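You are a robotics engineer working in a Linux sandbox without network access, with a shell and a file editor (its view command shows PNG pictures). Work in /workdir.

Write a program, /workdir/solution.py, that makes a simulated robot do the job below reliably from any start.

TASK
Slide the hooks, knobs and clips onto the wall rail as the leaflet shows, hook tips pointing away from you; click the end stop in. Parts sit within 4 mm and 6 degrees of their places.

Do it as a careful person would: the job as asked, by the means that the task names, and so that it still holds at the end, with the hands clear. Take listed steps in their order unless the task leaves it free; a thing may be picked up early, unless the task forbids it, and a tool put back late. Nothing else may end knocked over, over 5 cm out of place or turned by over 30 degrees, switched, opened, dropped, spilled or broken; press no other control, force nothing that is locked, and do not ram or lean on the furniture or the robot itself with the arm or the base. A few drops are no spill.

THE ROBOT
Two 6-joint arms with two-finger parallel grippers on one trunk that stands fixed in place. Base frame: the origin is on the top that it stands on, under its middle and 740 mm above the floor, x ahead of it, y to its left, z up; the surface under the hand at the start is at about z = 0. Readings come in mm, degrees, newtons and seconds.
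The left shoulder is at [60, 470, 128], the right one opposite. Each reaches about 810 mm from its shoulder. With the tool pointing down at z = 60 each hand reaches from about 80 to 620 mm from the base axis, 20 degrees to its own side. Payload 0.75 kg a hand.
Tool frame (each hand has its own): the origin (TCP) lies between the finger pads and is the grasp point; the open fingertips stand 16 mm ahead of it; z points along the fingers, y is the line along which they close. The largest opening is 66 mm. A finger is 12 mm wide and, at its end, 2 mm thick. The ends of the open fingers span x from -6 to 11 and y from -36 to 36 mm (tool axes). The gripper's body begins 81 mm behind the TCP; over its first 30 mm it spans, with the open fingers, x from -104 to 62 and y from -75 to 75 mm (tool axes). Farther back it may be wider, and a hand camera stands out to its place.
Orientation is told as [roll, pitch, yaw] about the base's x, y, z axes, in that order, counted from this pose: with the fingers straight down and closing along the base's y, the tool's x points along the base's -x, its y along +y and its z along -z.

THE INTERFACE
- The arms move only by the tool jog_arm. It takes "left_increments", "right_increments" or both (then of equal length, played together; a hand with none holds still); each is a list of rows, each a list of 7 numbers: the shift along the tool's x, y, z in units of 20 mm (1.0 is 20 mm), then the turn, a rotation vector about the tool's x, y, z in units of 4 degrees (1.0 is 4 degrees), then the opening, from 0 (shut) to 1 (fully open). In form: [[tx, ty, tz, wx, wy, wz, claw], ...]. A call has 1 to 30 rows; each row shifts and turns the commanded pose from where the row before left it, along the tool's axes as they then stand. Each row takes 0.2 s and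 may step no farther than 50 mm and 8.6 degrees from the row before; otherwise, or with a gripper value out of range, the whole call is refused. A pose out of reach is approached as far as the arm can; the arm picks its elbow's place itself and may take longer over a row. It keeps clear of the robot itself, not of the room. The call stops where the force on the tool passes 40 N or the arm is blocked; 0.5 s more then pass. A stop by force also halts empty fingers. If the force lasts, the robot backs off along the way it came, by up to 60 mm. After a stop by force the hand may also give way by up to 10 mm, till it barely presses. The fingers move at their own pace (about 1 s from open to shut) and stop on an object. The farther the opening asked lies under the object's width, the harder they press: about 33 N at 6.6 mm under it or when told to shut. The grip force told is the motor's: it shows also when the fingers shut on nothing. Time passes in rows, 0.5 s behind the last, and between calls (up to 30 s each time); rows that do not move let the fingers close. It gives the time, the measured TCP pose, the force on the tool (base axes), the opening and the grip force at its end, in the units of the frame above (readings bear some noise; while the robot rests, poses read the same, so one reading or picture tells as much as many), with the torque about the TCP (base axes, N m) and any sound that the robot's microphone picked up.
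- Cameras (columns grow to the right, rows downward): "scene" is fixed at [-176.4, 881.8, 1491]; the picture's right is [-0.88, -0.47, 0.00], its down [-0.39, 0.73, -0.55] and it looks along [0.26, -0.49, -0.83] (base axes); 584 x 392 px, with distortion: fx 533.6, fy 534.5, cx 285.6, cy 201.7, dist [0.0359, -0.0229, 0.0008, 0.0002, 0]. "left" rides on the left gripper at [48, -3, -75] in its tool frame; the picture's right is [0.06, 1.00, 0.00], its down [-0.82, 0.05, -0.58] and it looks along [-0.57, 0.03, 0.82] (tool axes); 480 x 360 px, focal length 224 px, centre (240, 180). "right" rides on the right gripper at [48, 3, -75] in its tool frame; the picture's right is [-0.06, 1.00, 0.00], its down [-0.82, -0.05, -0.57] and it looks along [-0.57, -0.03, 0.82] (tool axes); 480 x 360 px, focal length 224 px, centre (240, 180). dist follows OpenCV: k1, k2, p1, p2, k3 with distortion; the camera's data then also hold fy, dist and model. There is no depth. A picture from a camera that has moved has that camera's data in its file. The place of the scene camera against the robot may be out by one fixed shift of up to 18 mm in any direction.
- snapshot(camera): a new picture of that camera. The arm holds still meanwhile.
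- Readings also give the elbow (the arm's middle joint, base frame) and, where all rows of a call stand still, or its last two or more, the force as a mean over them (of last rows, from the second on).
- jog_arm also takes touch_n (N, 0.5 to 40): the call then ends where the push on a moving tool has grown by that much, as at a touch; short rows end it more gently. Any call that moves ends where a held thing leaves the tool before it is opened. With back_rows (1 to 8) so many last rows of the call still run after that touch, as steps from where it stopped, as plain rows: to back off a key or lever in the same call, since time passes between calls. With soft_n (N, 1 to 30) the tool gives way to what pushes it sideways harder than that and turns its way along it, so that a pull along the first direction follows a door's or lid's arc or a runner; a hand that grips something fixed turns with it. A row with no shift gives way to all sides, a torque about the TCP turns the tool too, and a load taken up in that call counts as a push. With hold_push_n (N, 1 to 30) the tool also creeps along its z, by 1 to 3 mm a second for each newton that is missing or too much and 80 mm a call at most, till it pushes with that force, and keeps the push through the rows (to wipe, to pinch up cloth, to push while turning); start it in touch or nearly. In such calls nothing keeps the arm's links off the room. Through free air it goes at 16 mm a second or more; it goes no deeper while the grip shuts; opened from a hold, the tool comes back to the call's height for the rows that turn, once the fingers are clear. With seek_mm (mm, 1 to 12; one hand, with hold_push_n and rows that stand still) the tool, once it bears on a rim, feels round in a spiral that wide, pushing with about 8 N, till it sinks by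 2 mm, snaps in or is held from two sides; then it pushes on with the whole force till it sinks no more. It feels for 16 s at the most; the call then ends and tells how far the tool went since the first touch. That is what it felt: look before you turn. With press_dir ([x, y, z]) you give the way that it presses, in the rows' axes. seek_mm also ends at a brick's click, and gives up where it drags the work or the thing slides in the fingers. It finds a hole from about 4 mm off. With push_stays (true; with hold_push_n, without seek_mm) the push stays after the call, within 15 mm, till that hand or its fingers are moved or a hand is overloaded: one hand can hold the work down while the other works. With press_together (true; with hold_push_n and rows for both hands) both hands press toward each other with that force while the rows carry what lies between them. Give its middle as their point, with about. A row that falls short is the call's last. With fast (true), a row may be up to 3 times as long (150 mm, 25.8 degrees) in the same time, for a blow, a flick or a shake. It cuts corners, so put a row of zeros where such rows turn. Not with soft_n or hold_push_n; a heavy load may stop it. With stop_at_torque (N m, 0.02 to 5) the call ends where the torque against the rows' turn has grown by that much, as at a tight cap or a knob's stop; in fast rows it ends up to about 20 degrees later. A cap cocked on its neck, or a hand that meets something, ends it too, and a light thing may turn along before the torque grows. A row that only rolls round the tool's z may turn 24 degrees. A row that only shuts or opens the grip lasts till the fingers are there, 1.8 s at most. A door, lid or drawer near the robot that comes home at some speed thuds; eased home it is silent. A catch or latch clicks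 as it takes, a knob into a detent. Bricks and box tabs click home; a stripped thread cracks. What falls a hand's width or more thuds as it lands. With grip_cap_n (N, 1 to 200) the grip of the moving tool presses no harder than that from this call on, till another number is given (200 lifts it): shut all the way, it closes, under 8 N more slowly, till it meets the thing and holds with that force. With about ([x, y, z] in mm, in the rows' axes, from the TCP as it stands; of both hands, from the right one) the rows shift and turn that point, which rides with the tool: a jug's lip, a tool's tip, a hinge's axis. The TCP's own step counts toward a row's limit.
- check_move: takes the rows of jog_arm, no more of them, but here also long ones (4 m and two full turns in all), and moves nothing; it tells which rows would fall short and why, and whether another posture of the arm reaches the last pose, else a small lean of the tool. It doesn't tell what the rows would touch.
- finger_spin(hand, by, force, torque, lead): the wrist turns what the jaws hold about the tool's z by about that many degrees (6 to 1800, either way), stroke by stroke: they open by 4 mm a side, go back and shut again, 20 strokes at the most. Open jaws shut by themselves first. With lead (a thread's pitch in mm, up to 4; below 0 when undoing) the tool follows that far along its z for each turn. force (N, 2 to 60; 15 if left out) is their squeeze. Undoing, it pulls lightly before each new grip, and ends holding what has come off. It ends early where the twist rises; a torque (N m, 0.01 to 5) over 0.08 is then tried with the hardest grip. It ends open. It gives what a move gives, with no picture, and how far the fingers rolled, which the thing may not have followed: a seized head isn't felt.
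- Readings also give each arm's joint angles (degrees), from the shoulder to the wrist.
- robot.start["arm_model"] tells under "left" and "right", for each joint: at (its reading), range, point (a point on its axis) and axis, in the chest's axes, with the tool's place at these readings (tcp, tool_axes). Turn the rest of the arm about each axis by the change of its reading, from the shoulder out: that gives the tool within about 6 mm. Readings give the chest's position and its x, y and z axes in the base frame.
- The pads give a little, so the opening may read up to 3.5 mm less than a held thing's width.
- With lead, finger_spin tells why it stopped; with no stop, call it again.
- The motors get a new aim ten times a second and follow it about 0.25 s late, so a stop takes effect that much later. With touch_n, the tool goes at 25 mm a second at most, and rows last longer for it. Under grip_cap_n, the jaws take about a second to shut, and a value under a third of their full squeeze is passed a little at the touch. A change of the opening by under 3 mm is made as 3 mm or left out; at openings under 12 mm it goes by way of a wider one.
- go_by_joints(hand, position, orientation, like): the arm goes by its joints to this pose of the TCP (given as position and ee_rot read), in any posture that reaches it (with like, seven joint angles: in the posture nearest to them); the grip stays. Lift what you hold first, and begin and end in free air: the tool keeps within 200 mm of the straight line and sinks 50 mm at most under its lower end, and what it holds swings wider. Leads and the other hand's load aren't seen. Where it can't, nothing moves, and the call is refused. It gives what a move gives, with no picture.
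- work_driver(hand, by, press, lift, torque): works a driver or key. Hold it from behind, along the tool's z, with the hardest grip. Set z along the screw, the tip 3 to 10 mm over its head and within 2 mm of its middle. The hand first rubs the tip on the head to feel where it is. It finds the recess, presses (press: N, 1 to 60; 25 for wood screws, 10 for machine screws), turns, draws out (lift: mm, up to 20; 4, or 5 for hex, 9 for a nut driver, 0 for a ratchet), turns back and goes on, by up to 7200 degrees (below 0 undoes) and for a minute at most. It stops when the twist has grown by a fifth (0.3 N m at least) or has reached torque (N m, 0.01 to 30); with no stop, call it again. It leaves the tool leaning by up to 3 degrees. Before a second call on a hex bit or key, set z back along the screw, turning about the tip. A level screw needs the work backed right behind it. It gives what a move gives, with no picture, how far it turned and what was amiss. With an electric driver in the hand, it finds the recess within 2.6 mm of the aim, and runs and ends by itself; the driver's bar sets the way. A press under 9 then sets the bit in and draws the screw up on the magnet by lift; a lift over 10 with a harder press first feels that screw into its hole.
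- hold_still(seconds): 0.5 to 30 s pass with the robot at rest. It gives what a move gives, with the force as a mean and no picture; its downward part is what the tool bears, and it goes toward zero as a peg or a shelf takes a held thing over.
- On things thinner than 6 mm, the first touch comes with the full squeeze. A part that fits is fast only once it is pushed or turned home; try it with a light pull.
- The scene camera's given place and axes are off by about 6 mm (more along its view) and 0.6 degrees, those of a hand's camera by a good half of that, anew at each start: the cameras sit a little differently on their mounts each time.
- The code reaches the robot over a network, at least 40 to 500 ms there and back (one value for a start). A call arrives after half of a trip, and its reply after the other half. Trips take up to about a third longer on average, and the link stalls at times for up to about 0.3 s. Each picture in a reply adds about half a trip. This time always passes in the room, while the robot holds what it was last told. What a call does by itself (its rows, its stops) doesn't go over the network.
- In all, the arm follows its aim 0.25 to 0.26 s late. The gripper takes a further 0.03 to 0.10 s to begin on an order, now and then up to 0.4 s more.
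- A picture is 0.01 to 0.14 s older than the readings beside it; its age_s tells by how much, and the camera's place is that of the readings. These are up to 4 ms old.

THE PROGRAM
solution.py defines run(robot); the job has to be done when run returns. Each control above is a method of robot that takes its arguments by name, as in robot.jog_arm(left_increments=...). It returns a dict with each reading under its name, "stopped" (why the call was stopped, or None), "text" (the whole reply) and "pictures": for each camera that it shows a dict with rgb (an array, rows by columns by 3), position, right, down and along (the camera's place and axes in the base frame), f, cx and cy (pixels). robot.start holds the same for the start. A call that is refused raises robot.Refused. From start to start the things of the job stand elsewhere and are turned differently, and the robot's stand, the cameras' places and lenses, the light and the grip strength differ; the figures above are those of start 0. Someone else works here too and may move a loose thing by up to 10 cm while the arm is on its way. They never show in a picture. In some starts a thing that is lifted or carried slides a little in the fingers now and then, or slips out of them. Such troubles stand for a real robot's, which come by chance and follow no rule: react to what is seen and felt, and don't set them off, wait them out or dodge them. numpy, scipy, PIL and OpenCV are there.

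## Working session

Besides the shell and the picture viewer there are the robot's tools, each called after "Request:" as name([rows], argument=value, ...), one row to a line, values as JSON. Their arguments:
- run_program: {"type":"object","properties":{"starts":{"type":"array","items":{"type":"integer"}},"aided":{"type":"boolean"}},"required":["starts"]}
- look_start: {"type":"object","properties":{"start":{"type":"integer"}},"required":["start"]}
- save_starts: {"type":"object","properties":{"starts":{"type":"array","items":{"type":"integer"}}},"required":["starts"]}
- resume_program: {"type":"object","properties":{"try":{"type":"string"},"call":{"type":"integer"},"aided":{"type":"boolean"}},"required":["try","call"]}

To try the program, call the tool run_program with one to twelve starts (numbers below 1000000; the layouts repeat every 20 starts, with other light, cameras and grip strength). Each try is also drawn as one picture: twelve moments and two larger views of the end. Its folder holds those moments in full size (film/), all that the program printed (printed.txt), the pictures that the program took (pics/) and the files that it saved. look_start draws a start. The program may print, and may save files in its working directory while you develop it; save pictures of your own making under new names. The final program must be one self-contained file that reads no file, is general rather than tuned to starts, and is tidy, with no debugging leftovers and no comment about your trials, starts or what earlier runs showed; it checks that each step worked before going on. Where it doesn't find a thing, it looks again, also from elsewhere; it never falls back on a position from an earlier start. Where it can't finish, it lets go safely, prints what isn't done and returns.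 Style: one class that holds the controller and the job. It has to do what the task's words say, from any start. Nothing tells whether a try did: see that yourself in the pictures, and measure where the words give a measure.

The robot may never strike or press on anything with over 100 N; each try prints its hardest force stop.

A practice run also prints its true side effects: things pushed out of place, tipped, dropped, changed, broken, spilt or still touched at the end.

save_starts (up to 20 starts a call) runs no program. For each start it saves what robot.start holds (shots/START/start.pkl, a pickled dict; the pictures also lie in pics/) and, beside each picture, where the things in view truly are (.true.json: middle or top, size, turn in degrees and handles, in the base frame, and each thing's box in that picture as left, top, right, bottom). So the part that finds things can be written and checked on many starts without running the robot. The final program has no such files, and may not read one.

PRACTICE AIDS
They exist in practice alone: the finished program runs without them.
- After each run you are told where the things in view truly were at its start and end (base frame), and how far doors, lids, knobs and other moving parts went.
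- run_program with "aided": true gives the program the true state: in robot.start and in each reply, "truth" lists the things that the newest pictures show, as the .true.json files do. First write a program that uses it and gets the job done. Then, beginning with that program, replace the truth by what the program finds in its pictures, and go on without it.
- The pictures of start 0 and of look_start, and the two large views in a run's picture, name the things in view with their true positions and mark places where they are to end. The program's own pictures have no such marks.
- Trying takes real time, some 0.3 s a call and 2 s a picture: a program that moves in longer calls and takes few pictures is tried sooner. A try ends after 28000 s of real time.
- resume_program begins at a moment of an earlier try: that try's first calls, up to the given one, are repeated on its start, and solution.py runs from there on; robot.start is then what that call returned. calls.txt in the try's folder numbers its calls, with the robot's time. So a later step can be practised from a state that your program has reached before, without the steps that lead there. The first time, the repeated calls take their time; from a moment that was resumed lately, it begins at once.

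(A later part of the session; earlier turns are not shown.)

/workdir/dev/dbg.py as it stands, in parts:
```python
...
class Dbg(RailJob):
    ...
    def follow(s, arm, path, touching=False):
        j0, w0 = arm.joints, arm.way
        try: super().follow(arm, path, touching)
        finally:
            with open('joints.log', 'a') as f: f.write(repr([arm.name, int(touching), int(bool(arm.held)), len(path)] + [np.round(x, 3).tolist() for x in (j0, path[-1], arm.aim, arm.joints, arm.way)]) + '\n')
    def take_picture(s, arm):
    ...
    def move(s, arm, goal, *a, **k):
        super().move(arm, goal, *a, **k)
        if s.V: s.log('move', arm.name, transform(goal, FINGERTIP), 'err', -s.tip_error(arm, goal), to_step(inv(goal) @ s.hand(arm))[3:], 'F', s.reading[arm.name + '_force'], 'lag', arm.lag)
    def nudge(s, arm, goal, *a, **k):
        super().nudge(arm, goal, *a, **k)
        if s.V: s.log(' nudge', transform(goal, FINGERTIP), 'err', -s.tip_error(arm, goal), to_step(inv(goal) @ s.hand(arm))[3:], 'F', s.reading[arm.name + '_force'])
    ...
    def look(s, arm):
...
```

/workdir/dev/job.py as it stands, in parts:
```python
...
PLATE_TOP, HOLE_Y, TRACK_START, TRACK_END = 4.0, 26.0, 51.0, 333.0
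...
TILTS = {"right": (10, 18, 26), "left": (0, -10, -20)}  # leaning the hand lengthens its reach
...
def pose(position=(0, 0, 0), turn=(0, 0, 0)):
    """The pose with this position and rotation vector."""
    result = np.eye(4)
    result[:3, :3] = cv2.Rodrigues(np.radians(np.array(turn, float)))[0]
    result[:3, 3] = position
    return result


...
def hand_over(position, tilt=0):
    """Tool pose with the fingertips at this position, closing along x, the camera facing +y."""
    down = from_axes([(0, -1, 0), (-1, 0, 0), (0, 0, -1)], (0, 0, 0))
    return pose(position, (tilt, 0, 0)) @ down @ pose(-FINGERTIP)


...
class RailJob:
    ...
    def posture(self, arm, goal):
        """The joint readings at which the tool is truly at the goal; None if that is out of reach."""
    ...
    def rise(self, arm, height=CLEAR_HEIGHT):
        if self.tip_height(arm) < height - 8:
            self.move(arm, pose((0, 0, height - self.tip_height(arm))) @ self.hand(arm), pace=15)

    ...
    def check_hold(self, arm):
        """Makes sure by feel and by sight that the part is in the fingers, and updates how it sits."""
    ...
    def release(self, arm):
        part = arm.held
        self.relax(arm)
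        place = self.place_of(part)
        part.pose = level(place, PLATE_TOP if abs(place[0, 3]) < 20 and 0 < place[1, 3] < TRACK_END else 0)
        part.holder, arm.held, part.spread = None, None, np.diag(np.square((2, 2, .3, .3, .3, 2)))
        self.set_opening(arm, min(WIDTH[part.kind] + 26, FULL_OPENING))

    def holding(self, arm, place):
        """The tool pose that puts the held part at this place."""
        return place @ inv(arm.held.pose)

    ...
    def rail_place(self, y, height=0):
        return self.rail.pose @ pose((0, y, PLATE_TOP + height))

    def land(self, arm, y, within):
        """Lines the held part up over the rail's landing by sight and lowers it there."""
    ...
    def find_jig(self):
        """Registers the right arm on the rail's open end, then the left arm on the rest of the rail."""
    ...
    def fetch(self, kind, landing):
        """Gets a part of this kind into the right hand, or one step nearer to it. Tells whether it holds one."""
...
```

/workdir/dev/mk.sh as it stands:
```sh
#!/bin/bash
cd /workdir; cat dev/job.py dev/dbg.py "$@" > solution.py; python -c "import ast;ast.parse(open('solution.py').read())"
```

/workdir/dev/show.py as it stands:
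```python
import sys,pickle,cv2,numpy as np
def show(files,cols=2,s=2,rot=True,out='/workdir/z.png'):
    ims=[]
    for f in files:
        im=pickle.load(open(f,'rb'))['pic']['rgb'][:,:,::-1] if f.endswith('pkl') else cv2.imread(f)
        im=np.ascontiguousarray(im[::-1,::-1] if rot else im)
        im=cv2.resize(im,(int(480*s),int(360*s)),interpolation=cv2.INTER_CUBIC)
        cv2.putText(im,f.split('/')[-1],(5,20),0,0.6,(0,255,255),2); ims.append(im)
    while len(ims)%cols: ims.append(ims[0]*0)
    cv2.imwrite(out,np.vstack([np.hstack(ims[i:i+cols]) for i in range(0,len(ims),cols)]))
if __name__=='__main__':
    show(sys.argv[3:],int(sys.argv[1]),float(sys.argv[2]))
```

```bash
cd /workdir && head -3 runs/012_start0/printed.txt | cut -c1-500;  sed -n '/CARRY/,$p' runs/012_start0/printed.txt | cut -c1-190 | head -70; python dev/show.py 3 1.33 runs/012_start0/v0{22,23,24,25,26,28}.jpg
```

```text
dict_keys(['stopped', 'text', 'taken', 'truth', 'pictures']) taken
[   1    3.7] move left [340. 330. 219.] err [ 0.4 -0.  -1.4] [-0.2 -0.2  0.1] F [3.0, -0.7, 1.5] lag [-0.  -0.2 -0.   0.1 -0.   0.1]
[   2    7.9] move right [ 340. -330.  219.] err [-0.5 -1.2  0.9] [ 0.3 -0.7  0.2] F [1.3, 1.8, 1.3] lag [ 0.5  0.6 -0.4 -0.5  0.4  0.3]
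[  37   46.1] CARRY right 
[  38   47.5]   move right [  99.4 -110.9   25.9] err [-0.4 -1.6 -6.9] [-0.2  0.6  0.4] F [-0.3, -1.6, -2.5] lag [ 0.1 -0.7 -0.3 -0.5  0.2  0.3]
[  39   48.4]    nudge [  99.4 -110.9   25.9] err [ 0.4 -0.5 -0.1] [0.2 0.5 0.4] F [-0.6, 0.3, -2.3]
[  40   48.4]   LOOK 17 right 0.07s shift [-0.1  0.4 -0.4  0.1  0.1 -0. ] jig 0.72 rail 0.77/20 [-0.8  0.2  0. ] fing 0.00
[  40   48.4]        held stop 0.88 rail-rel [ 100.1 -113.5   20.6   -0.4   -0.2   -0.5] tips in part [0.1 2.  5.7] op 39.1
[  41   50.5]   move right [ 72.9 -19.2  25.7] err [-0.9  0.   5.9] [ 0.6 -0.3 -0.5] F [-4.4, -3.4, -1.0] lag [ 0.1 -0.  -0.4 -0.3 -0.1  0.3]
[  42   51.4]    nudge [ 72.9 -19.2  25.7] err [-0.3  0.2 -0.6] [ 0.3  0.2 -0. ] F [-4.1, -2.8, -0.2]
[  43   51.4]   LOOK 18 right 0.08s shift [-0.8  1.  -0.7 -0.1  0.1 -0. ] jig 0.53 rail 0.62/39 [-0.9  0.2  0. ] fing 0.00
[  43   51.4]        held stop 0.94 rail-rel [ 72.3 -20.4  20.1  -0.2  -0.2  -0.1] tips in part [0.1 1.8 5.8] op 39.1
[  44   53.6]   move right [-0.6 28.  25.8] err [ 0.2  1.8 -2.9] [-0.1  0.4  0. ] F [3.1, 3.5, -0.2] lag [-0.3 -0.8  0.3  0.2 -0.4 -0.4]
[  45   53.6]   LOOK 19 right 0.08s shift [-0.2  1.5  0.1 -0.1 -0.2 -0. ] jig 0.45 rail 0.76/101 [-0.3  0.4  0. ] fing 0.00
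[  45   53.6]        held stop 0.77 rail-rel [-1.8 27.7 17.1 -0.1  0.2  0.1] tips in part [0.1 1.9 5.8] op 39.1
[  45   53.6] LAND right 26.0 
[  46   54.8]   move right [-0.2 28.3 20.8] err [ 0.3 -0.9 -0.3] [ 0.2 -0.1  0.1] F [3.2, 4.8, -1.3] lag [-0.2 -0.5 -0.2  0.3  0.1 -0.5]
[  47   54.8]   LOOK 20 right 0.07s shift [ 0.3  0.2 -0.2 -0.   0.  -0. ] jig 0.42 rail 0.87/111 [-0.2  0.5  0. ] fing 0.00
[  47   54.8]        held stop 0.69 rail-rel [ 0.1 24.8 14.9  0.  -0.2 -0. ] tips in part [0.1 1.8 5.8] op 39.1
[  48   56.0]    nudge [-0.1 28.3 12.8] err [ 1.6 -0.1  4.6] [ 0.6 -0.6 -0.4] F [1.1, 0.7, 1.3]
[  49   56.8]    nudge [-0.1 28.3 12.8] err [ 0.9 -0.3  0.3] [ 0.4 -0.3 -0.4] F [-1.6, -3.1, 4.7]
[  50   57.7]    nudge [-0.1 28.3 12.8] err [ 0.7 -0.4  0.3] [ 0.3 -0.2 -0.4] F [-1.6, -2.1, 3.7]
[  51   57.7]   LOOK 21 right 0.07s shift [-0.2  0.1 -0.2 -0.   0.  -0.1] jig 0.43 rail 0.87/112 [-0.1  0.5  0. ] fing 0.00
[  51   57.7]        held stop 0.68 rail-rel [ 0.5 25.8  7.5  0.2 -0.3  0.4] tips in part [0.1 1.8 5.8] op 39.1
[  52   58.9]  nudge [-0.  28.3  9.8] err [1.5 0.9 3.5] [ 0.1 -0.1 -0.5] F [-2.2, -4.1, 4.7]
[  53   58.9] LOOK 22 right 0.07s shift [-0.1  0.6 -0.2 -0.   0.  -0. ] jig 0.40 rail 0.87/115 [0.  0.6 0. ] fing 0.00
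[  53   58.9]      held stop 0.91 rail-rel [ 0.9 26.9  7.6  0.5 -0.2  0.5] tips in part [0.1 1.8 5.8] op 39.1
[  54   60.1]  nudge [ 0.1 28.4  6.8] err [1.2 0.8 4.3] [ 0.1 -0.4 -0.5] F [-2.4, -4.7, 7.1]
[  55   60.1] LOOK 23 right 0.08s shift [-0.8  0.3  0.5  0.   0.1 -0. ] jig 0.39 rail 0.86/115 [0.1 1.  0. ] fing 0.00
[  55   60.1]      held stop 0.72 rail-rel [ 0.9 27.9  5.3  5.  -0.1  0.5] tips in part [0.1 1.7 5.4] op 39.1
[  56   61.3]  nudge [ 0.1 28.6  3.4] err [1.3 1.4 6.3] [ 0.4 -0.7  0.2] F [-1.8, -3.9, 8.6]
[  57   61.3] LOOK 24 right 0.08s shift [-0.5  0.5 -0.1 -0.   0.1 -0. ] jig 0.55 rail 0.89/117 [0.2 1.  0.1] fing 0.00
[  57   61.3]      held stop 0.97 rail-rel [ 0.6 28.4  4.7  6.2 -0.4 -0.2] tips in part [0.1 1.6 5. ] op 39.1
[-1.5, -4.3, 6.4] dict_keys(['stopped', 'text', 'clock', 'left_position', 'left_ee_rot', 'left_force', 'left_mean force', 'left_ft_torque', 'left_opening', 'left_finger_force', 'left_joint a
[  59   64.0] LOOK 25 right 0.08s shift [-0.2  0.9 -0.2  0.   0.1 -0. ] jig 0.55 rail 0.91/116 [0.1 1.1 0.1] fing 0.00
[  59   64.0]      held stop 0.99 rail-rel [ 0.6 28.4  4.9  6.2 -0.3 -0.2] tips in part [0.1 1.5 5. ] op 39.1
[-1.4, -5.0, 11.8] dict_keys(['stopped', 'text', 'clock', 'left_position', 'left_ee_rot', 'left_force', 'left_mean force', 'left_ft_torque', 'left_opening', 'left_finger_force', 'left_joint 
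[  61   66.5] LOOK 26 right 0.08s shift [-0.2  0.7 -0.3  0.   0.  -0. ] jig 0.57 rail 0.92/117 [0.2 1.1 0.1] fing 0.00
[  61   66.5]      held stop 0.96 rail-rel [ 0.6 28.5  4.8  6.5 -0.2 -0.2] tips in part [0.1 1.5 5. ] op 39.1
[-2.9, -5.9, 21.5] dict_keys(['stopped', 'text', 'clock', 'left_position', 'left_ee_rot', 'left_force', 'left_mean force', 'left_ft_torque', 'left_opening', 'left_finger_force', 'left_joint 
[  63   69.1] LOOK 27 right 0.07s shift [-0.4  0.6 -0.4  0.   0.   0. ] jig 0.52 rail 0.91/118 [0.5 1.2 0.1] fing 0.00
[  63   69.1]      held stop 0.97 rail-rel [ 0.5 29.4  3.9  9.  -0.4 -0.4] tips in part [0.1 1.4 4.8] op 39.1
[-5.8, -9.5, 28.9] dict_keys(['stopped', 'text', 'clock', 'left_position', 'left_ee_rot', 'left_force', 'left_mean force', 'left_ft_torque', 'left_opening', 'left_finger_force', 'left_joint 
[  65   71.6] LOOK 28 right 0.07s shift [ 0.1  0.6 -0.1 -0.   0.  -0. ] jig 0.56 rail 0.91/116 [0.6 1.2 0.1] fing 0.00
[  65   71.6]      held stop 0.93 rail-rel [ 0.5 29.6  4.   9.2 -0.6 -0.5] tips in part [0.1 1.5 4.3] op 39.1
[  66   72.9] TEXT ['stops so far: 1, the hardest at 40 N', 'stopped in row 1 (right hand): the force on the tool passed its limit at 40 N (the readings are from after the stop); the command
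Traceback (most recent call last):
  File "solution.py", line 990, in run
    j.set_opening(arm,66); arm.held.pose=j.place_of(arm.held); arm.held.holder=None; arm.held=None
    ~~~~~~~~~~~~~^^^^^^^^
  File "solution.py", line 619, in set_opening
    self.send(arm, [[0.] * 6 + [opening / FULL_OPENING]])
    ~~~~~~~~~^^^^^^^^^^^^^^^^^^^^^^^^^^^^^^^^^^^^^^^^^^^^
  File "solution.py", line 926, in send
    try: super().send(arm, rows, **k)
         ~~~~~~~~~~~~^^^^^^^^^^^^^^^^
  File "solution.py", line 552, in send
    raise RuntimeError(f"the {arm.name} arm was stopped: {self.reading['stopped'] or 'out of reach'}")
RuntimeError: the right arm was stopped: stopped in row 1 (right hand): the force on the tool passed its limit at 40 N (the readings are from after the stop); the commanded pose is now the m
```

View /workdir/z.png

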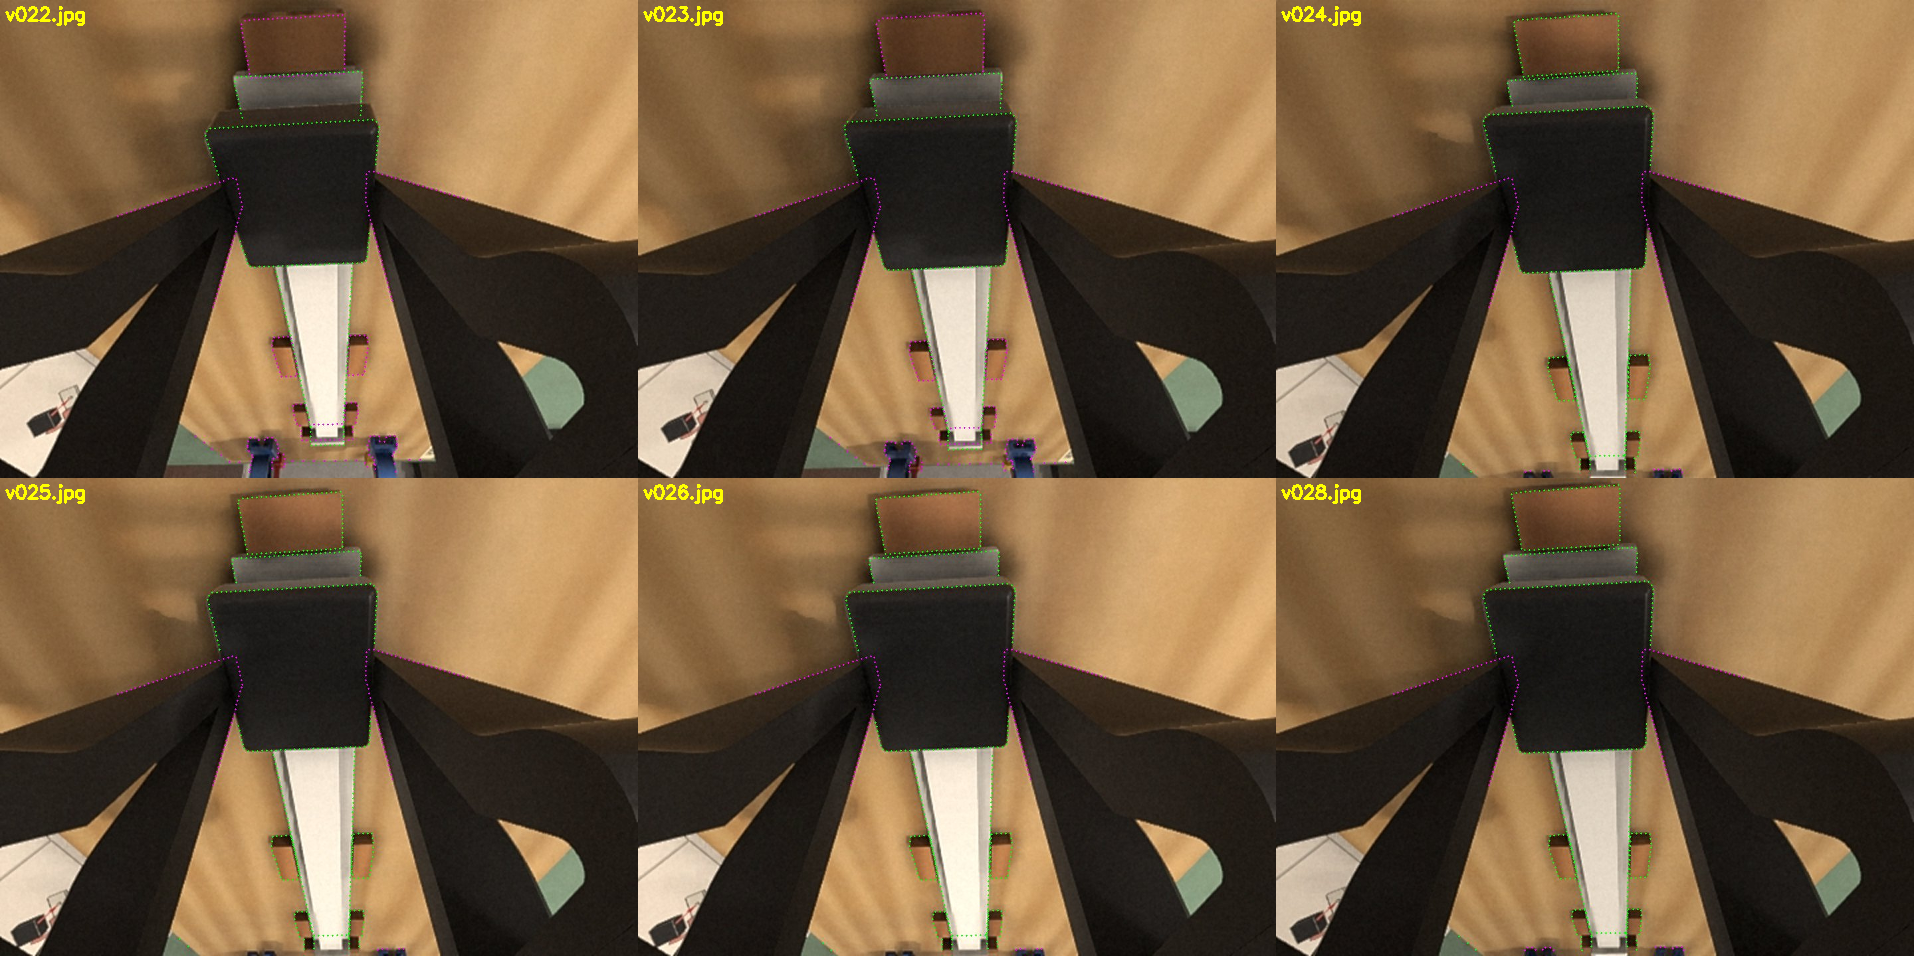

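```bash
cd /workdir && python - <<'E'
s=open('dev/dbg.py').read()
s=s.replace("for x in (j0, path[-1], arm.aim, arm.joints, arm.way)]","for x in (j0, path[-1], arm.aim, arm.joints, arm.way, s.reading[arm.name + '_force'], s.reading[arm.name + '_ft_torque'])]")
open('dev/dbg.py','w').write(s)
E
cat > dev/t2.py <<'E'
def run(robot):
    j=Dbg(robot); j.find_jig()
    arm=j.right
    TILTS['right']=(0,10,18)
    j.fetch('stop', j.rail_place(HOLE_Y))
    # show the underside to the left camera
    j.rise(arm,150)
    j.move(arm, hand_over((-30,20,170),50))
    j.move(j.left, pose((-30,150,120))@pose(turn=(0,0,180))@pose(turn=(35,0,0))@hand_over((0,0,0))) if j.posture(j.left, pose((-30,150,120))@pose(turn=(0,0,180))@pose(turn=(35,0,0))@hand_over((0,0,0))) is not None else print('no reach')
    cv2.imwrite('under.png',robot.snapshot(camera='left')['pictures']['left']['rgb'][:,:,::-1])
    j.move(j.left, hand_over((-30,330,150)))
    j.move(arm, hand_over((-30,20,120),0))
    j.check_hold(arm)
    j.move(arm, j.holding(arm, j.rail_place(21,20)))
    j.check_hold(arm)
    j.land(arm, 21, (.8,1.5,1.5))
    for h in (0,-2,-4):
        j.nudge(arm, j.holding(arm, j.rail_place(21,h)), touching=h<0)
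        j.check_hold(arm)
    for y in (23,25,27,29,31):
        j.move(arm, j.holding(arm, j.rail_place(y,-4)), 3, touching=True)
        j.check_hold(arm)
    for h in (-8,-12,-16,-20,-25):
        j.move(arm, j.holding(arm, j.rail_place(26,h)), 3, touching=True)
        j.check_hold(arm)
    j.release(arm)
    j.rise(arm); j.look(arm)
E
dev/mk.sh dev/t2.py
```

```text
(no output)
```

Request:
run_program(starts=[0], aided=true)

```text
start 0: the program ran to its end; ended at 99 s after 85 calls; force stops 0; side effects: none; picture: runs/013_start0/film.png
truly, at the start (base frame, mm): broom clip middle [455.0, 320.0, 48.0], turned -90.0 degrees; sliding hook middle [292.0, -170.0, 47.0], turned -90.0 degrees; sliding knob middle [310.0, 395.0, 43.0], turned -90.0 degrees; sliding hook middle [387.0, -245.0, 47.0], turned -90.0 degrees; broom clip middle [310.0, 320.0, 48.0], turned -90.0 degrees; sliding hook middle [387.0, -170.0, 47.0], turned -90.0 degrees; sliding knob middle [290.0, -245.0, 43.0], turned -90.0 degrees; sliding hook middle [457.0, 395.0, 47.0], turned -90.0 degrees; end stop middle [475.0, -207.0, 30.0], turned -90.0 degrees; wall rail middle [375.0, 75.0, 31.0], turned -90.0 degrees; hook rail jig board middle [375.0, 75.0, 17.0], turned -90.0 degrees; hook rail leaflet middle [648.0, 68.0, 133.0], turned -90.0 degrees
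truly, at the end (base frame, mm): broom clip middle [455.0, 320.0, 48.0], turned -90.0 degrees; sliding hook middle [292.0, -170.0, 47.0], turned -90.0 degrees; sliding knob middle [310.0, 395.0, 43.0], turned -90.0 degrees; sliding hook middle [387.0, -245.0, 47.0], turned -90.0 degrees; broom clip middle [310.0, 320.0, 48.0], turned -90.0 degrees; sliding hook middle [387.0, -170.0, 47.0], turned -90.0 degrees; sliding knob middle [290.0, -245.0, 43.0], turned -90.0 degrees; sliding hook middle [457.0, 395.0, 47.0], turned -90.0 degrees; end stop middle [375.0, -68.0, 31.0], turned -90.0 degrees; hook rail jig board middle [375.0, 75.0, 17.0], turned -90.0 degrees; wall rail middle [375.0, 76.0, 31.0], turned -90.0 degrees; hook rail leaflet middle [648.0, 68.0, 133.0], turned -90.0 degrees; folded yellow t-shirt middle [325.0, -468.0, 10.0], turned -91.0 degrees; folded yellow t-shirt middle [315.0, -472.0, 31.0], turned -89.0 degrees
 -4.5  1.3] [-0.3  0.7  0. ] F [-4.5, -14.4, 2.1] lag [ 0.1 -0.3 -0.2  0.2  0.5 -0. ]
[  68   84.3] LOOK 28 right 0.09s shift [-0.1  0.4  0.1  0.  -0.  -0. ] jig 0.56 rail 1.00/121 [-0.3  0.6 -0.1] fing 0.00
[  68   84.3]      held stop 0.93 rail-rel [-0.1 26.4  1.2 -0.6  0.3 -0.1] tips in part [0.2 1.6 8.8] op 38.9
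[  69   85.9] move right [-0.1 28.2  4.8] err [0.2 0.2 4.6] [ 0.1 -0.2 -0. ] F [3.2, 3.8, 3.3] lag [ 0.1 -0.3 -0.2  0.2  0.5 -0. ]
[  70   85.9] LOOK 29 right 0.08s shift [ 0.   0.2 -0.1 -0.  -0.1 -0. ] jig 0.58 rail 0.88/107 [ 0.   0.5 -0. ] fing 0.00
[  70   85.9]      held stop 0.87 rail-rel [-0.3 26.3  0.7  0.3 -0.1  0. ] tips in part [0.2 1.6 8.7] op 38.9
[  71   87.5] move right [ 0.2 28.2  0.7] err [0.2 0.5 8.2] [ 0.2 -0.4  0. ] F [-0.5, 1.0, 11.7] lag [ 0.1 -0.3 -0.2  0.2  0.5 -0. ]
[  72   87.5] LOOK 30 right 0.08s shift [ 0.1  0.5 -0.3  0.   0.1 -0. ] jig 0.58 rail 0.93/113 [ 0.   0.6 -0. ] fing 0.00
[  72   87.5]      held stop 0.86 rail-rel [-0.2 26.4  0.5  0.4 -0.2 -0. ] tips in part [0.1 1.6 8.7] op 38.9
[  73   89.5] move right [ 0.2 28.2 -3.3] err [ 0.7  0.3 12.6] [ 0.3 -0.4  0.1] F [-2.6, -2.7, 13.2] lag [ 0.1 -0.3 -0.2  0.2  0.5 -0. ]
[  74   89.5] LOOK 31 right 0.09s shift [-0.1  0.5  0.2 -0.  -0.  -0.1] jig 0.58 rail 0.89/110 [0.1 0.6 0. ] fing 0.00
[  74   89.5]      held stop 0.87 rail-rel [ 0.1 26.5  0.5  0.5 -0.3 -0.1] tips in part [0.1 1.6 8.7] op 38.9
[  75   91.7] TEXT ['heard: snap']
[  75   91.7] move right [ 0.2 28.2 -7.3] err [ 0.7 -0.1 15.5] [ 0.3 -0.5  0.2] F [-3.6, -6.8, 19.0] lag [ 0.1 -0.3 -0.2  0.2  0.5 -0. ]
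[  76   91.7] LOOK 32 right 0.09s shift [-0.1  0.4  0.1  0.  -0.1 -0. ] jig 0.63 rail 0.88/107 [0.4 0.6 0.1] fing 0.00
[  76   91.7]      held stop 0.86 rail-rel [ 0.  26.2 -0.7  1.  -0.3 -0.1] tips in part [0.1 1.6 8.7] op 38.9
[  77   94.1] move right [  0.4  28.2 -12.3] err [ 0.7  0.  20.1] [ 0.6 -0.8  0.2] F [-5.3, -7.2, 23.7] lag [ 0.1 -0.3 -0.2  0.2  0.5 -0. ]
[  78   94.1] LOOK 33 right 0.09s shift [-0.1  0.6 -0.3  0.   0.  -0.1] jig 0.57 rail 0.88/106 [0.4 0.6 0.1] fing 0.00
[  78   94.1]      held stop 0.83 rail-rel [ 0.1 26.2 -0.5  1.1 -0.4 -0.1] tips in part [0.1 1.6 8.6] op 38.9
[  78   94.1] RELEASE right
[  81   98.2] move right [ 1.  27.9 76. ] err [-1.1 -1.2 -3.6] [-0.5  0.6 -0.4] F [-0.3, -1.1, -1.5] lag [ 0.1 -0.7 -0.2  0.2  0.1  0.4]
[  82   98.2] LOOK 34 right 0.11s shift [-0.1  0.4 -2.4  0.1  0.2  0.1] jig 0.48 rail 0.94/130 [0.1 0.5 0. ] fing 0.99 | stop 0.77/1.00 [-0.4 26.  -0.1]
```

```bash
cd /workdir && sed -n '/LAND/,$p' runs/013_start0/printed.txt | cut -c1-190 | head -48; python - <<'E'
import cv2,numpy as np
a=cv2.imread('runs/013_start0/under.png')[::-1,::-1]
b=cv2.imread('runs/013_start0/v034.jpg')
cv2.imwrite('z.png',np.hstack([cv2.resize(a,None,fx=2,fy=2,interpolation=cv2.INTER_CUBIC),b]))
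E
```

```text
[  44   67.5] LAND right 21 
[  45   69.0]   move right [-0.2 23.  23.4] err [ 3.1 -3.2 -1.7] [-0.4  0.1 -0.5] F [0.5, 0.8, 1.4] lag [ 0.1  0.1 -0.5 -0.1  0.5  0.4]
[  46   69.9]    nudge [-0.2 23.  23.4] err [-0.9 -0.6 -4.2] [-0.4  0.4  0. ] F [-0.7, -2.2, 0.7]
[  47   70.8]    nudge [-0.2 23.  23.4] err [-2.5 -1.  -4.1] [-0.6  0.6  0.5] F [-0.7, -0.8, -1.9]
[  48   71.7]    nudge [-0.2 23.  23.4] err [ 1.2  0.4 -1.1] [-0.1  0.1  0.8] F [-0.1, -0.6, -2.0]
[  49   71.7]   LOOK 19 right 0.09s shift [-0.3  0.4 -0.3 -0.  -0.  -0.1] jig 0.54 rail 0.83/95 [-0.2  0.2  0. ] fing 0.00
[  49   71.7]        held stop 0.98 rail-rel [ 0.8 21.8 14.1  0.1  0.1 -0.7] tips in part [0.1 1.7 8.6] op 38.9
[  50   72.8]    nudge [-0.1 22.9 15.6] err [2.  1.  3.2] [ 0.2 -0.6  0.7] F [3.5, 5.5, -0.7]
[  51   73.7]    nudge [-0.1 22.9 15.6] err [0.4 0.3 0.9] [ 0.  -0.5  0.5] F [2.2, 0.9, 0.7]
[  52   73.7]   LOOK 20 right 0.08s shift [-0.3  0.7  0.2 -0.  -0.  -0.1] jig 0.55 rail 0.78/90 [-0.2  0.2  0. ] fing 0.00
[  52   73.7]        held stop 0.97 rail-rel [-0.4 21.7  7.7  0.6  0.  -0.4] tips in part [0.1 1.7 8.6] op 38.9
[  53   74.9]  nudge [-0.  22.9 12.6] err [ 0.1 -0.6  1.6] [-0.2 -0.3  0.4] F [-1.1, -2.1, 0.0]
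[  54   74.9] LOOK 21 right 0.09s shift [ 0.1  0.4  0.2 -0.1  0.  -0. ] jig 0.59 rail 1.00/88 [-0.2  0.2 -0. ] fing 0.00
[  54   74.9]      held stop 0.95 rail-rel [-0.4 20.3  5.3  0.3  0.3 -0.3] tips in part [0.1 1.7 8.6] op 38.9
[  55   76.1]  nudge [-0.1 22.9 10.6] err [ 0.1 -0.9  2.2] [-0.4 -0.1  0.4] F [-2.6, -4.1, 0.8]
[  56   76.1] LOOK 22 right 0.08s shift [-0.5  0.5 -0.1  0.   0.2  0. ] jig 0.53 rail 1.00/88 [-0.2  0.2  0. ] fing 0.00
[  56   76.1]      held stop 0.96 rail-rel [-0.5 20.6  4.1  0.   0.4 -0.4] tips in part [0.1 1.7 8.7] op 38.9
[  57   77.3]  nudge [-0.1 22.9  8.7] err [0.6 0.  4.1] [-0.3 -0.3  0.4] F [1.5, 2.4, 12.6]
[  58   77.3] LOOK 23 right 0.09s shift [ 0.5  0.4 -0.  -0.1 -0.2 -0.1] jig 0.60 rail 1.00/89 [-0.1  0.2  0. ] fing 0.00
[  58   77.3]      held stop 0.96 rail-rel [-0.1 20.6  4.1  0.4  0.3 -0.4] tips in part [0.2 1.7 8.7] op 38.9
[  59   78.7] move right [ 0.1 24.9  8.7] err [-0.8 -0.6  4.2] [ 0.  -0.2 -0. ] F [-3.3, -4.8, 3.1] lag [ 0.1 -0.3 -0.2  0.2  0.5 -0. ]
[  60   78.7] LOOK 24 right 0.08s shift [-0.5  0.4  0.2  0.1 -0.1 -0.1] jig 0.53 rail 0.77/89 [-0.2  0.2  0. ] fing 0.00
[  60   78.7]      held stop 0.97 rail-rel [-1.  23.   3.9  0.2 -0.   0.1] tips in part [0.1 1.6 8.7] op 38.9
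[  61   80.1] move right [-0.1 26.9  8.7] err [-0.8 -1.5  3.8] [ 0.1 -0.2 -0. ] F [-2.7, -3.6, 1.6] lag [ 0.1 -0.3 -0.2  0.2  0.5 -0. ]
[  62   80.1] LOOK 25 right 0.09s shift [-0.4  0.7 -0.1 -0.1 -0.1 -0.1] jig 0.56 rail 0.80/93 [-0.7  0.3 -0. ] fing 0.00
[  62   80.1]      held stop 0.97 rail-rel [-1.2 23.9  3.9  0.3  0.   0.2] tips in part [0.1 1.7 8.7] op 38.9
[  63   81.5] move right [-0.5 28.9  8.7] err [-0.2 -0.9  2.3] [-0.   0.2 -0. ] F [-1.1, -3.7, -0.8] lag [ 0.1 -0.3 -0.2  0.2  0.5 -0. ]
[  64   81.5] LOOK 26 right 0.09s shift [0.2 0.7 0.3 0.1 0.2 0. ] jig 0.55 rail 0.85/103 [-1.   0.2 -0.1] fing 0.00
[  64   81.5]      held stop 0.95 rail-rel [-0.6 25.9  2.  -0.4 -0.   0.2] tips in part [0.2 1.7 8.7] op 38.9
[  65   83.0] move right [-0.8 30.9  8.7] err [ 0.4 -2.5  1.1] [-0.1  0.4  0.1] F [-1.8, -9.0, 1.2] lag [ 0.1 -0.3 -0.2  0.2  0.5 -0. ]
[  66   83.0] LOOK 27 right 0.09s shift [-0.2  0.6 -0.1 -0.1 -0.1 -0. ] jig 0.58 rail 0.96/116 [-1.1  0.5 -0.2] fing 0.00
[  66   83.0]      held stop 0.89 rail-rel [-0.2 26.4  1.2 -0.3  0.2 -0. ] tips in part [0.2 1.7 8.7] op 38.9
[  67   84.3] move right [-0.8 33.1  8.7] err [ 1.1 -4.5  1.3] [-0.3  0.7  0. ] F [-4.5, -14.4, 2.1] lag [ 0.1 -0.3 -0.2  0.2  0.5 -0. ]
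[  68   84.3] LOOK 28 right 0.09s shift [-0.1  0.4  0.1  0.  -0.  -0. ] jig 0.56 rail 1.00/121 [-0.3  0.6 -0.1] fing 0.00
[  68   84.3]      held stop 0.93 rail-rel [-0.1 26.4  1.2 -0.6  0.3 -0.1] tips in part [0.2 1.6 8.8] op 38.9
[  69   85.9] move right [-0.1 28.2  4.8] err [0.2 0.2 4.6] [ 0.1 -0.2 -0. ] F [3.2, 3.8, 3.3] lag [ 0.1 -0.3 -0.2  0.2  0.5 -0. ]
[  70   85.9] LOOK 29 right 0.08s shift [ 0.   0.2 -0.1 -0.  -0.1 -0. ] jig 0.58 rail 0.88/107 [ 0.   0.5 -0. ] fing 0.00
[  70   85.9]      held stop 0.87 rail-rel [-0.3 26.3  0.7  0.3 -0.1  0. ] tips in part [0.2 1.6 8.7] op 38.9
[  71   87.5] move right [ 0.2 28.2  0.7] err [0.2 0.5 8.2] [ 0.2 -0.4  0. ] F [-0.5, 1.0, 11.7] lag [ 0.1 -0.3 -0.2  0.2  0.5 -0. ]
[  72   87.5] LOOK 30 right 0.08s shift [ 0.1  0.5 -0.3  0.   0.1 -0. ] jig 0.58 rail 0.93/113 [ 0.   0.6 -0. ] fing 0.00
[  72   87.5]      held stop 0.86 rail-rel [-0.2 26.4  0.5  0.4 -0.2 -0. ] tips in part [0.1 1.6 8.7] op 38.9
[  73   89.5] move right [ 0.2 28.2 -3.3] err [ 0.7  0.3 12.6] [ 0.3 -0.4  0.1] F [-2.6, -2.7, 13.2] lag [ 0.1 -0.3 -0.2  0.2  0.5 -0. ]
[  74   89.5] LOOK 31 right 0.09s shift [-0.1  0.5  0.2 -0.  -0.  -0.1] jig 0.58 rail 0.89/110 [0.1 0.6 0. ] fing 0.00
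[  74   89.5]      held stop 0.87 rail-rel [ 0.1 26.5  0.5  0.5 -0.3 -0.1] tips in part [0.1 1.6 8.7] op 38.9
[  75   91.7] TEXT ['heard: snap']
[  75   91.7] move right [ 0.2 28.2 -7.3] err [ 0.7 -0.1 15.5] [ 0.3 -0.5  0.2] F [-3.6, -6.8, 19.0] lag [ 0.1 -0.3 -0.2  0.2  0.5 -0. ]
[  76   91.7] LOOK 32 right 0.09s shift [-0.1  0.4  0.1  0.  -0.1 -0. ] jig 0.63 rail 0.88/107 [0.4 0.6 0.1] fing 0.00
[  76   91.7]      held stop 0.86 rail-rel [ 0.  26.2 -0.7  1.  -0.3 -0.1] tips in part [0.1 1.6 8.7] op 38.9
```

View /workdir/z.png

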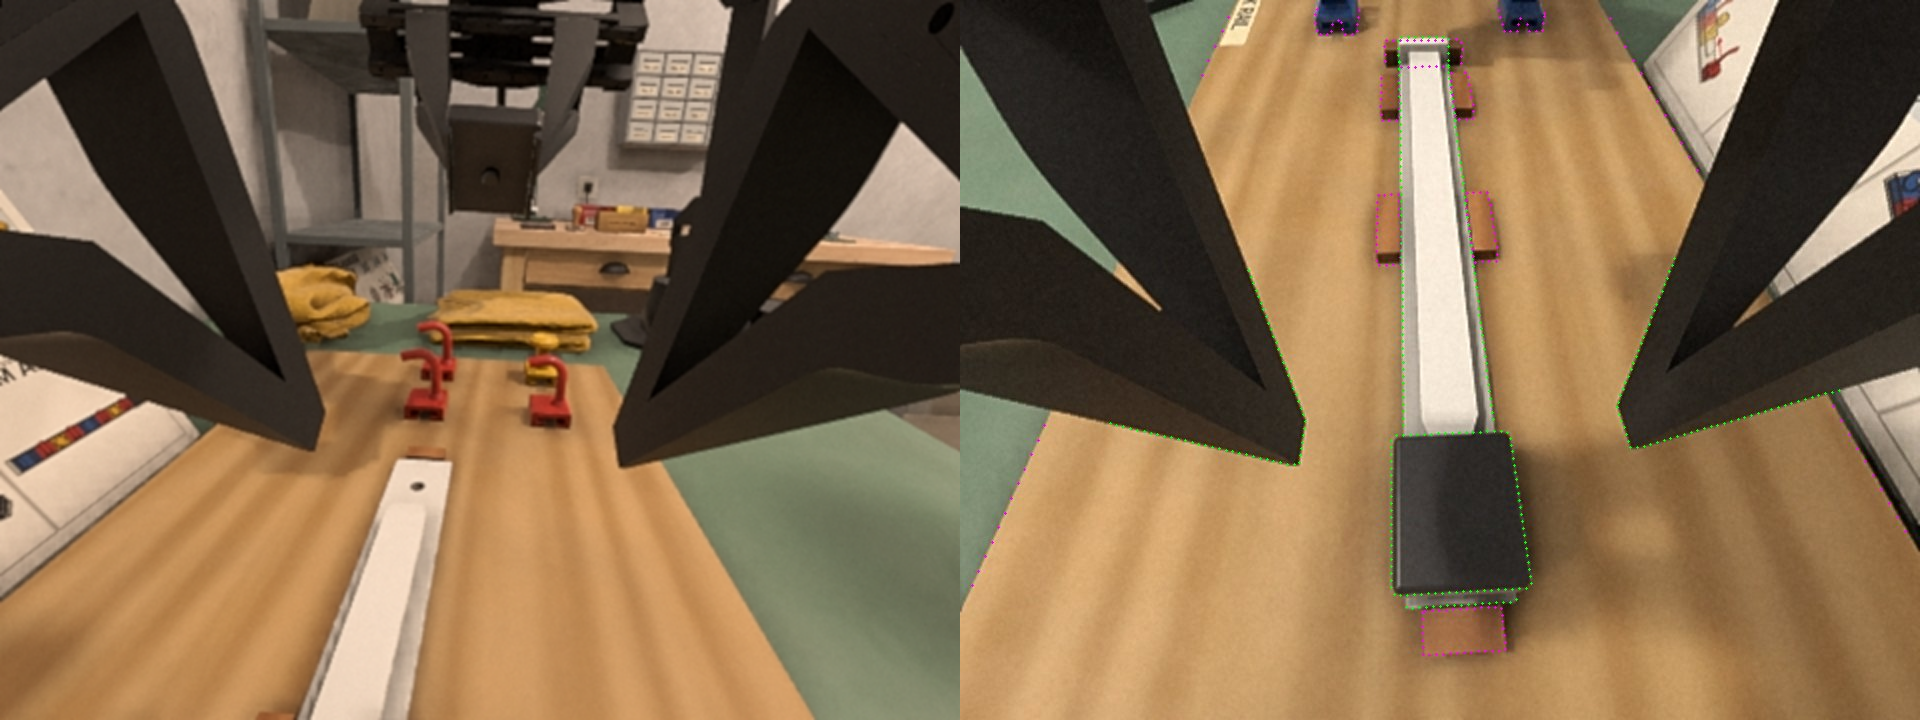

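Request:
run_program(starts=[0], aided=true)

```text
start 0: the program ran to its end; ended at 690 s after 658 calls; force stops 0; side effects: rail track was pushed out of place; picture: runs/014_start0/film.png
truly, at the start (base frame, mm): broom clip middle [455.0, 320.0, 48.0], turned -90.0 degrees; sliding hook middle [292.0, -170.0, 47.0], turned -90.0 degrees; sliding knob middle [310.0, 395.0, 43.0], turned -90.0 degrees; sliding hook middle [387.0, -245.0, 47.0], turned -90.0 degrees; broom clip middle [310.0, 320.0, 48.0], turned -90.0 degrees; sliding hook middle [387.0, -170.0, 47.0], turned -90.0 degrees; sliding knob middle [290.0, -245.0, 43.0], turned -90.0 degrees; sliding hook middle [457.0, 395.0, 47.0], turned -90.0 degrees; end stop middle [475.0, -207.0, 30.0], turned -90.0 degrees; wall rail middle [375.0, 75.0, 31.0], turned -90.0 degrees; hook rail jig board middle [375.0, 75.0, 17.0], turned -90.0 degrees; hook rail leaflet middle [648.0, 68.0, 133.0], turned -90.0 degrees
truly, at the end (base frame, mm): broom clip middle [455.0, 416.0, 48.0], turned -91.0 degrees; sliding hook middle [287.0, -72.0, 47.0], turned -91.0 degrees; sliding knob middle [270.0, 259.0, 48.0], turned -91.0 degrees; sliding hook middle [381.0, -148.0, 47.0], turned -91.0 degrees; broom clip middle [273.0, 333.0, 53.0], turned -92.0 degrees; sliding hook middle [274.0, 295.0, 52.0], turned -92.0 degrees; sliding knob middle [272.0, 7.0, 46.0], turned -91.0 degrees; sliding hook middle [458.0, 491.0, 47.0], turned -91.0 degrees; end stop middle [469.0, -111.0, 30.0], turned -91.0 degrees; folded yellow t-shirt middle [315.0, -472.0, 31.0], turned -89.0 degrees; folded yellow t-shirt middle [325.0, -468.0, 10.0], turned -91.0 degrees; wall rail middle [268.0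, 194.0, 31.0], turned -92.0 degrees; hook rail jig board middle [372.0, 173.0, 17.0], turned -91.0 degrees; yellow t-shirt middle [610.0, -466.0, 28.0], its own corners (two of the hem, then the upper outer ends) [[547.0, -448.0, 2.0], [576.0, -535.0, 2.0], [606.0, -562.0, 1.0], [566.0, -383.0, 1.0]], the middle of its top edge [710.0, -487.0, 2.0], 20% lying open; hook rail leaflet middle [648.0, 68.0, 133.0], turned -90.0 degrees
 err [1.7 1.  2.1] [ 0.5  0.2 -0. ] F [2.0, -1.1, 0.1] lag [ 0.  -0.7  0.5  0.   0.1 -0.1]
[ 647  675.9]     LOOK 252 left 0.16s shift [-0.1  1.8  1.6  0.1 -0.3  0. ] jig 0.26 rail 0.00/0 [-0.2  0.8  0.1] fing 0.99 | knob 0.63/1.00 [-105.9  354.1   -2.3] | hook 1.00/0.84 [-104.5  391.8   -1.7]
[ 647  675.9]          NEW clip [-103.5  431.     0.     0.    -0.1   -2. ] 0.89/0.76
[ 647  675.9]   PICK right knob 
[ 647  675.9]     PARK left
[ 648  677.8]       move left [-37.  460.4 169.6] err [-1.6 -2.1 -0.3] [-0.1  0.2  0.2] F [0.3, -0.1, -0.9] lag [-0.3 -0.5  0.3 -0.2  0.1 -0.2]
[ 649  680.9]     move right [-100.9  108.    82. ] err [-3.5 -0.2 -1.2] [0.7 1.  0.1] F [-1.8, -4.5, -0.4] lag [-0.1  0.2 -0.3  0.3 -0.1 -0.2]
[ 650  680.9]     LOOK 253 right 0.14s shift [-0.9  0.3  1.5 -0.3  0.1 -0.3] jig 0.31 rail 0.00/0 [-0.2  0.8  0.1] fing 0.99 | knob 0.56/1.00 [-99.8 105.2  -0. ]
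[ 651  682.3]     move right [-99.8 107.7  61. ] err [0.5 1.8 1.1] [ 0.2 -0.  -0. ] F [1.0, 2.2, 0.8] lag [-0.2 -0.1  0.4  0.5 -0.4 -0.4]
[ 652  682.3]     LOOK 254 right 0.14s shift [ 0.  -0.1  0.7 -0.  -0.  -0.1] jig 0.29 rail 0.00/0 [-0.2  0.8  0.1] fing 0.98 | knob 0.57/1.00 [-99.8 105.1  -0.2]
[ 653  684.0]     move right [-99.8 107.6  26. ] err [ 1.1 -0.6 -0.6] [-0.2 -0.3  0.3] F [0.3, 1.1, 1.8] lag [ 0.1 -0.   0.1  0.  -0.1 -0.2]
[ 654  684.0]     LOOK 255 right 0.24s shift [-0.3 -0.3  0.4 -0.1  0.1 -0. ] jig 0.38 rail 0.00/0 [-0.2  0.8  0.1] fing 1.00
[ 654  684.0]          LOST knob [-100.1  104.7    0.     0.     0.     0.4] 0.51/1.00
Trying again: the knob isn't where it was
[ 654  684.0] LET_GO left
[ 654  684.0] LET_GO right
[ 655  686.0]   move right [-98.4 107.4  76. ] err [ 0.4 -1.4 -6.4] [-0.2  0.8 -0.3] F [-0.8, -0.5, -1.7] lag [ 0.1 -0.7  0.1  0.2 -0.3  0.2]
[ 656  686.0]   LOOK 256 right 0.21s shift [ 0.2 -0.5 -0.7 -0.  -0.  -0. ] jig 0.30 rail 0.00/0 [-0.2  0.8  0.1] fing 1.00 | knob 0.71/1.00 [-99.8  98.6   1.7]
[ 656  686.0]        NEW knob [-99.8  98.6  -0.    0.   -0.    1.7] 0.71/1.00
Not done, as it went wrong too often. Still to fit: knob, hook, clip, hook, knob, hook, end stop.
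[ 656  686.0] LET_GO left
[ 656  686.0] LET_GO right
[ 656  686.0] PARK left
[ 657  687.3]   move left [-37.  460.4 169.7] err [0.5 0.4 0. ] [-0.1 -0.3  0.1] F [-1.2, 0.7, 0.2] lag [-0.3 -0.7  0.5  0.  -0.  -0.1]
[ 657  687.3] PARK right
[ 658  690.4]   move right [ -38.  -279.6  169.6] err [-2.   0.4  3.3] [ 1.  -1.4  0.1] F [0.2, -0.2, -1.6] lag [ 0.6  0.7 -0.7 -0.8  0.5  0.8]
```

```bash
cd /workdir && grep -nE "ADVANCE|Trying|LOST|NEW|TEXT|PICK|THREAD|SLIDE|SURVEY" runs/014_start0/printed.txt | cut -c1-170 | head -90
```

```text
5:[   5   12.5] SURVEY right
10:[   9   15.8]        NEW hook [ 10.2 -76.1  -0.   -0.    0.1   0.6] 0.92/0.70
13:[  11   17.6]        NEW hook [  10.1 -150.6   -0.     0.     0.    -0.5] 0.88/1.00
14:[  11   17.6]        NEW knob [ -85.4 -150.8   -0.     0.     0.     0.5] 0.71/1.00
15:[  11   17.6]        NEW stop [ 100.2 -112.1    0.    -0.    -0.     1.1] 0.92/1.00
18:[  13   19.6]        NEW hook [-85.3 -75.3  -0.    0.    0.   -0.1] 0.95/1.00
25:[  19   28.4] SURVEY left
28:[  21   29.9]        NEW clip [-65.1 416.2  -0.    0.   -0.    0.2] 0.93/1.00
31:[  23   31.8]        NEW clip [ 80.6 415.8  -0.    0.   -0.   -0.1] 0.93/1.00
34:[  25   33.9]        NEW hook [ 80.  491.2  -0.   -0.   -0.    0.3] 0.99/1.00
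37:[  27   35.7]        NEW knob [-65.8 491.2  -0.    0.   -0.   -0.6] 1.00/1.00
38:[  27   35.7] ADVANCE clip
39:[  27   35.7]   PICK left clip 
69:[  53   61.1] ADVANCE clip
70:[  53   61.1]   PICK right clip 
87:[  68   77.5]   THREAD right
115:[  86   92.6]   SLIDE right 311.0
125:[  94  102.3] ADVANCE clip
126:[  94  102.3]   PICK left clip 
145:[ 111  120.1]   SLIDE left 311.0
161:[ 123  134.3] ADVANCE clip
162:[ 123  134.3] ADVANCE hook
163:[ 123  134.3]   PICK right hook 
175:[ 134  144.4]   THREAD right
199:[ 148  157.2]   SLIDE right 273.0
209:[ 156  166.5] ADVANCE hook
210:[ 156  166.5]   PICK left hook 
226:[ 170  181.8]   SLIDE left 273.0
247:[ 185  197.2] ADVANCE hook
248:[ 185  197.2] ADVANCE knob
249:[ 185  197.2]   PICK left knob 
276:[ 208  221.6] ADVANCE knob
277:[ 208  221.6]   PICK right knob 
292:[ 221  236.1]   THREAD right
316:[ 236  248.8]   SLIDE right 241.0
326:[ 244  258.2] ADVANCE knob
327:[ 244  258.2]   PICK left knob 
345:[ 260  275.1]   SLIDE left 241.0
354:Trying again: the knob isn't seen in the fingers
374:[ 283  299.1]        LOST knob [-83.9 238.6   0.    0.    0.   -0.1] 0.00/1.00
375:[ 283  299.1]        NEW hook [-103.   295.7    0.    -0.    -0.    -2.3] 0.80/1.00
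376:[ 283  299.1]        NEW knob [-104.4  256.5    0.1   -0.1    0.    90.2] 0.80/1.00
378:[ 283  299.1] ADVANCE knob
379:[ 283  299.1]   PICK right knob 
391:[ 294  308.8]   THREAD right
418:[ 310  325.0]   SLIDE right 241.0
428:[ 318  334.1] ADVANCE knob
429:[ 318  334.1]   PICK right knob 
443:[ 331  344.8]   THREAD right
472:[ 350  361.4]   SLIDE right 241.0
482:[ 358  370.5] ADVANCE knob
483:[ 358  370.5]   PICK right knob 
502:[ 376  386.1]   THREAD right
528:[ 392  399.9]   SLIDE right 241.0
538:[ 400  408.8] ADVANCE knob
539:[ 400  408.8]   PICK right knob 
554:[ 414  420.5]   THREAD right
581:[ 431  435.1]   SLIDE right 241.0
591:[ 439  444.2] ADVANCE knob
592:[ 439  444.2]   PICK left knob 
599:[ 444  452.3]          LOST knob [-104.5  257.     0.1   -0.1    0.    90.2] 0.25/0.45
602:[ 446  454.3]          LOST hook [-106.2  301.3    0.3    0.    -0.1   -0.5] 0.48/0.65
608:[ 451  458.9]   SLIDE left 241.0
627:[ 465  474.7]          LOST hook [ 80.3 490.8  -0.   -0.   -0.    0.2] 0.00/0.73
628:[ 465  474.7] ADVANCE knob
629:[ 465  474.7]   PICK left knob 
632:[ 467  476.6]          LOST clip [ 80.9 416.9  -0.4   0.1   0.1  -0.7] 0.00/0.52
635:[ 469  478.3]          NEW clip [ 83.  518.8  -0.1   0.   -0.   -0.7] 0.71/1.00
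643:[ 476  485.4]   SLIDE left 241.0
653:[ 484  492.9]          NEW hook [-105.9  397.6    0.1   -0.    -0.     0.2] 0.82/0.69
654:[ 484  492.9] ADVANCE knob
655:[ 484  492.9]   SURVEY right  115
660:[ 487  498.5]          NEW hook [-86.1  20.6  -0.   -0.1   0.   -0.3] 0.98/0.64
663:[ 489  500.3]          NEW hook [  7.3 -54.2  -0.    0.1   0.   -0.2] 0.88/1.00
664:[ 489  500.3]          NEW stop [ 97.9 -15.9   0.   -0.   -0.   -0.4] 0.98/1.00
667:[ 491  502.2]          LOST hook [  10.3 -150.2   -0.2    0.2    0.     0.4] 0.00/1.00
668:[ 491  502.2]          LOST stop [ 100.5 -112.9   -0.    -0.1    0.1   -0.1] 0.02/1.00
671:[ 493  504.0]          LOST hook [-85.4 -75.1  -0.2  -0.   -0.   -0.3] 0.00/1.00
674:[ 495  505.8]   SURVEY left  115
679:[ 498  510.5]          NEW knob [-105.2  358.4    0.    -0.     0.    -1. ] 0.80/1.00
686:[ 504  516.7]          NEW clip [-103.   432.3    0.     0.    -0.1   -2.3] 0.86/0.78
687:[ 504  516.7]   PICK left knob 
710:[ 522  533.8]          LOST knob [-104.6  356.3    0.3   -0.     0.    -1.9] 0.54/0.65
718:[ 529  540.9]        LOST hook [-103.4  395.6    0.4    0.    -0.1   -1. ] 0.50/1.00
719:[ 529  540.9] ADVANCE knob
720:[ 529  540.9]   SURVEY right  115
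733:[ 540  554.2]   SURVEY left  115
738:[ 543  559.0]          LOST clip [-103.8  434.5    0.1    0.    -0.1   -1.9] 0.40/1.00
739:[ 543  559.0]          NEW knob [-105.4  357.5   -0.     0.     0.    -1.3] 0.79/1.00
744:[ 547  563.4]          NEW hook [-106.4  392.6    0.     0.    -0.    -1.9] 0.87/0.94
```

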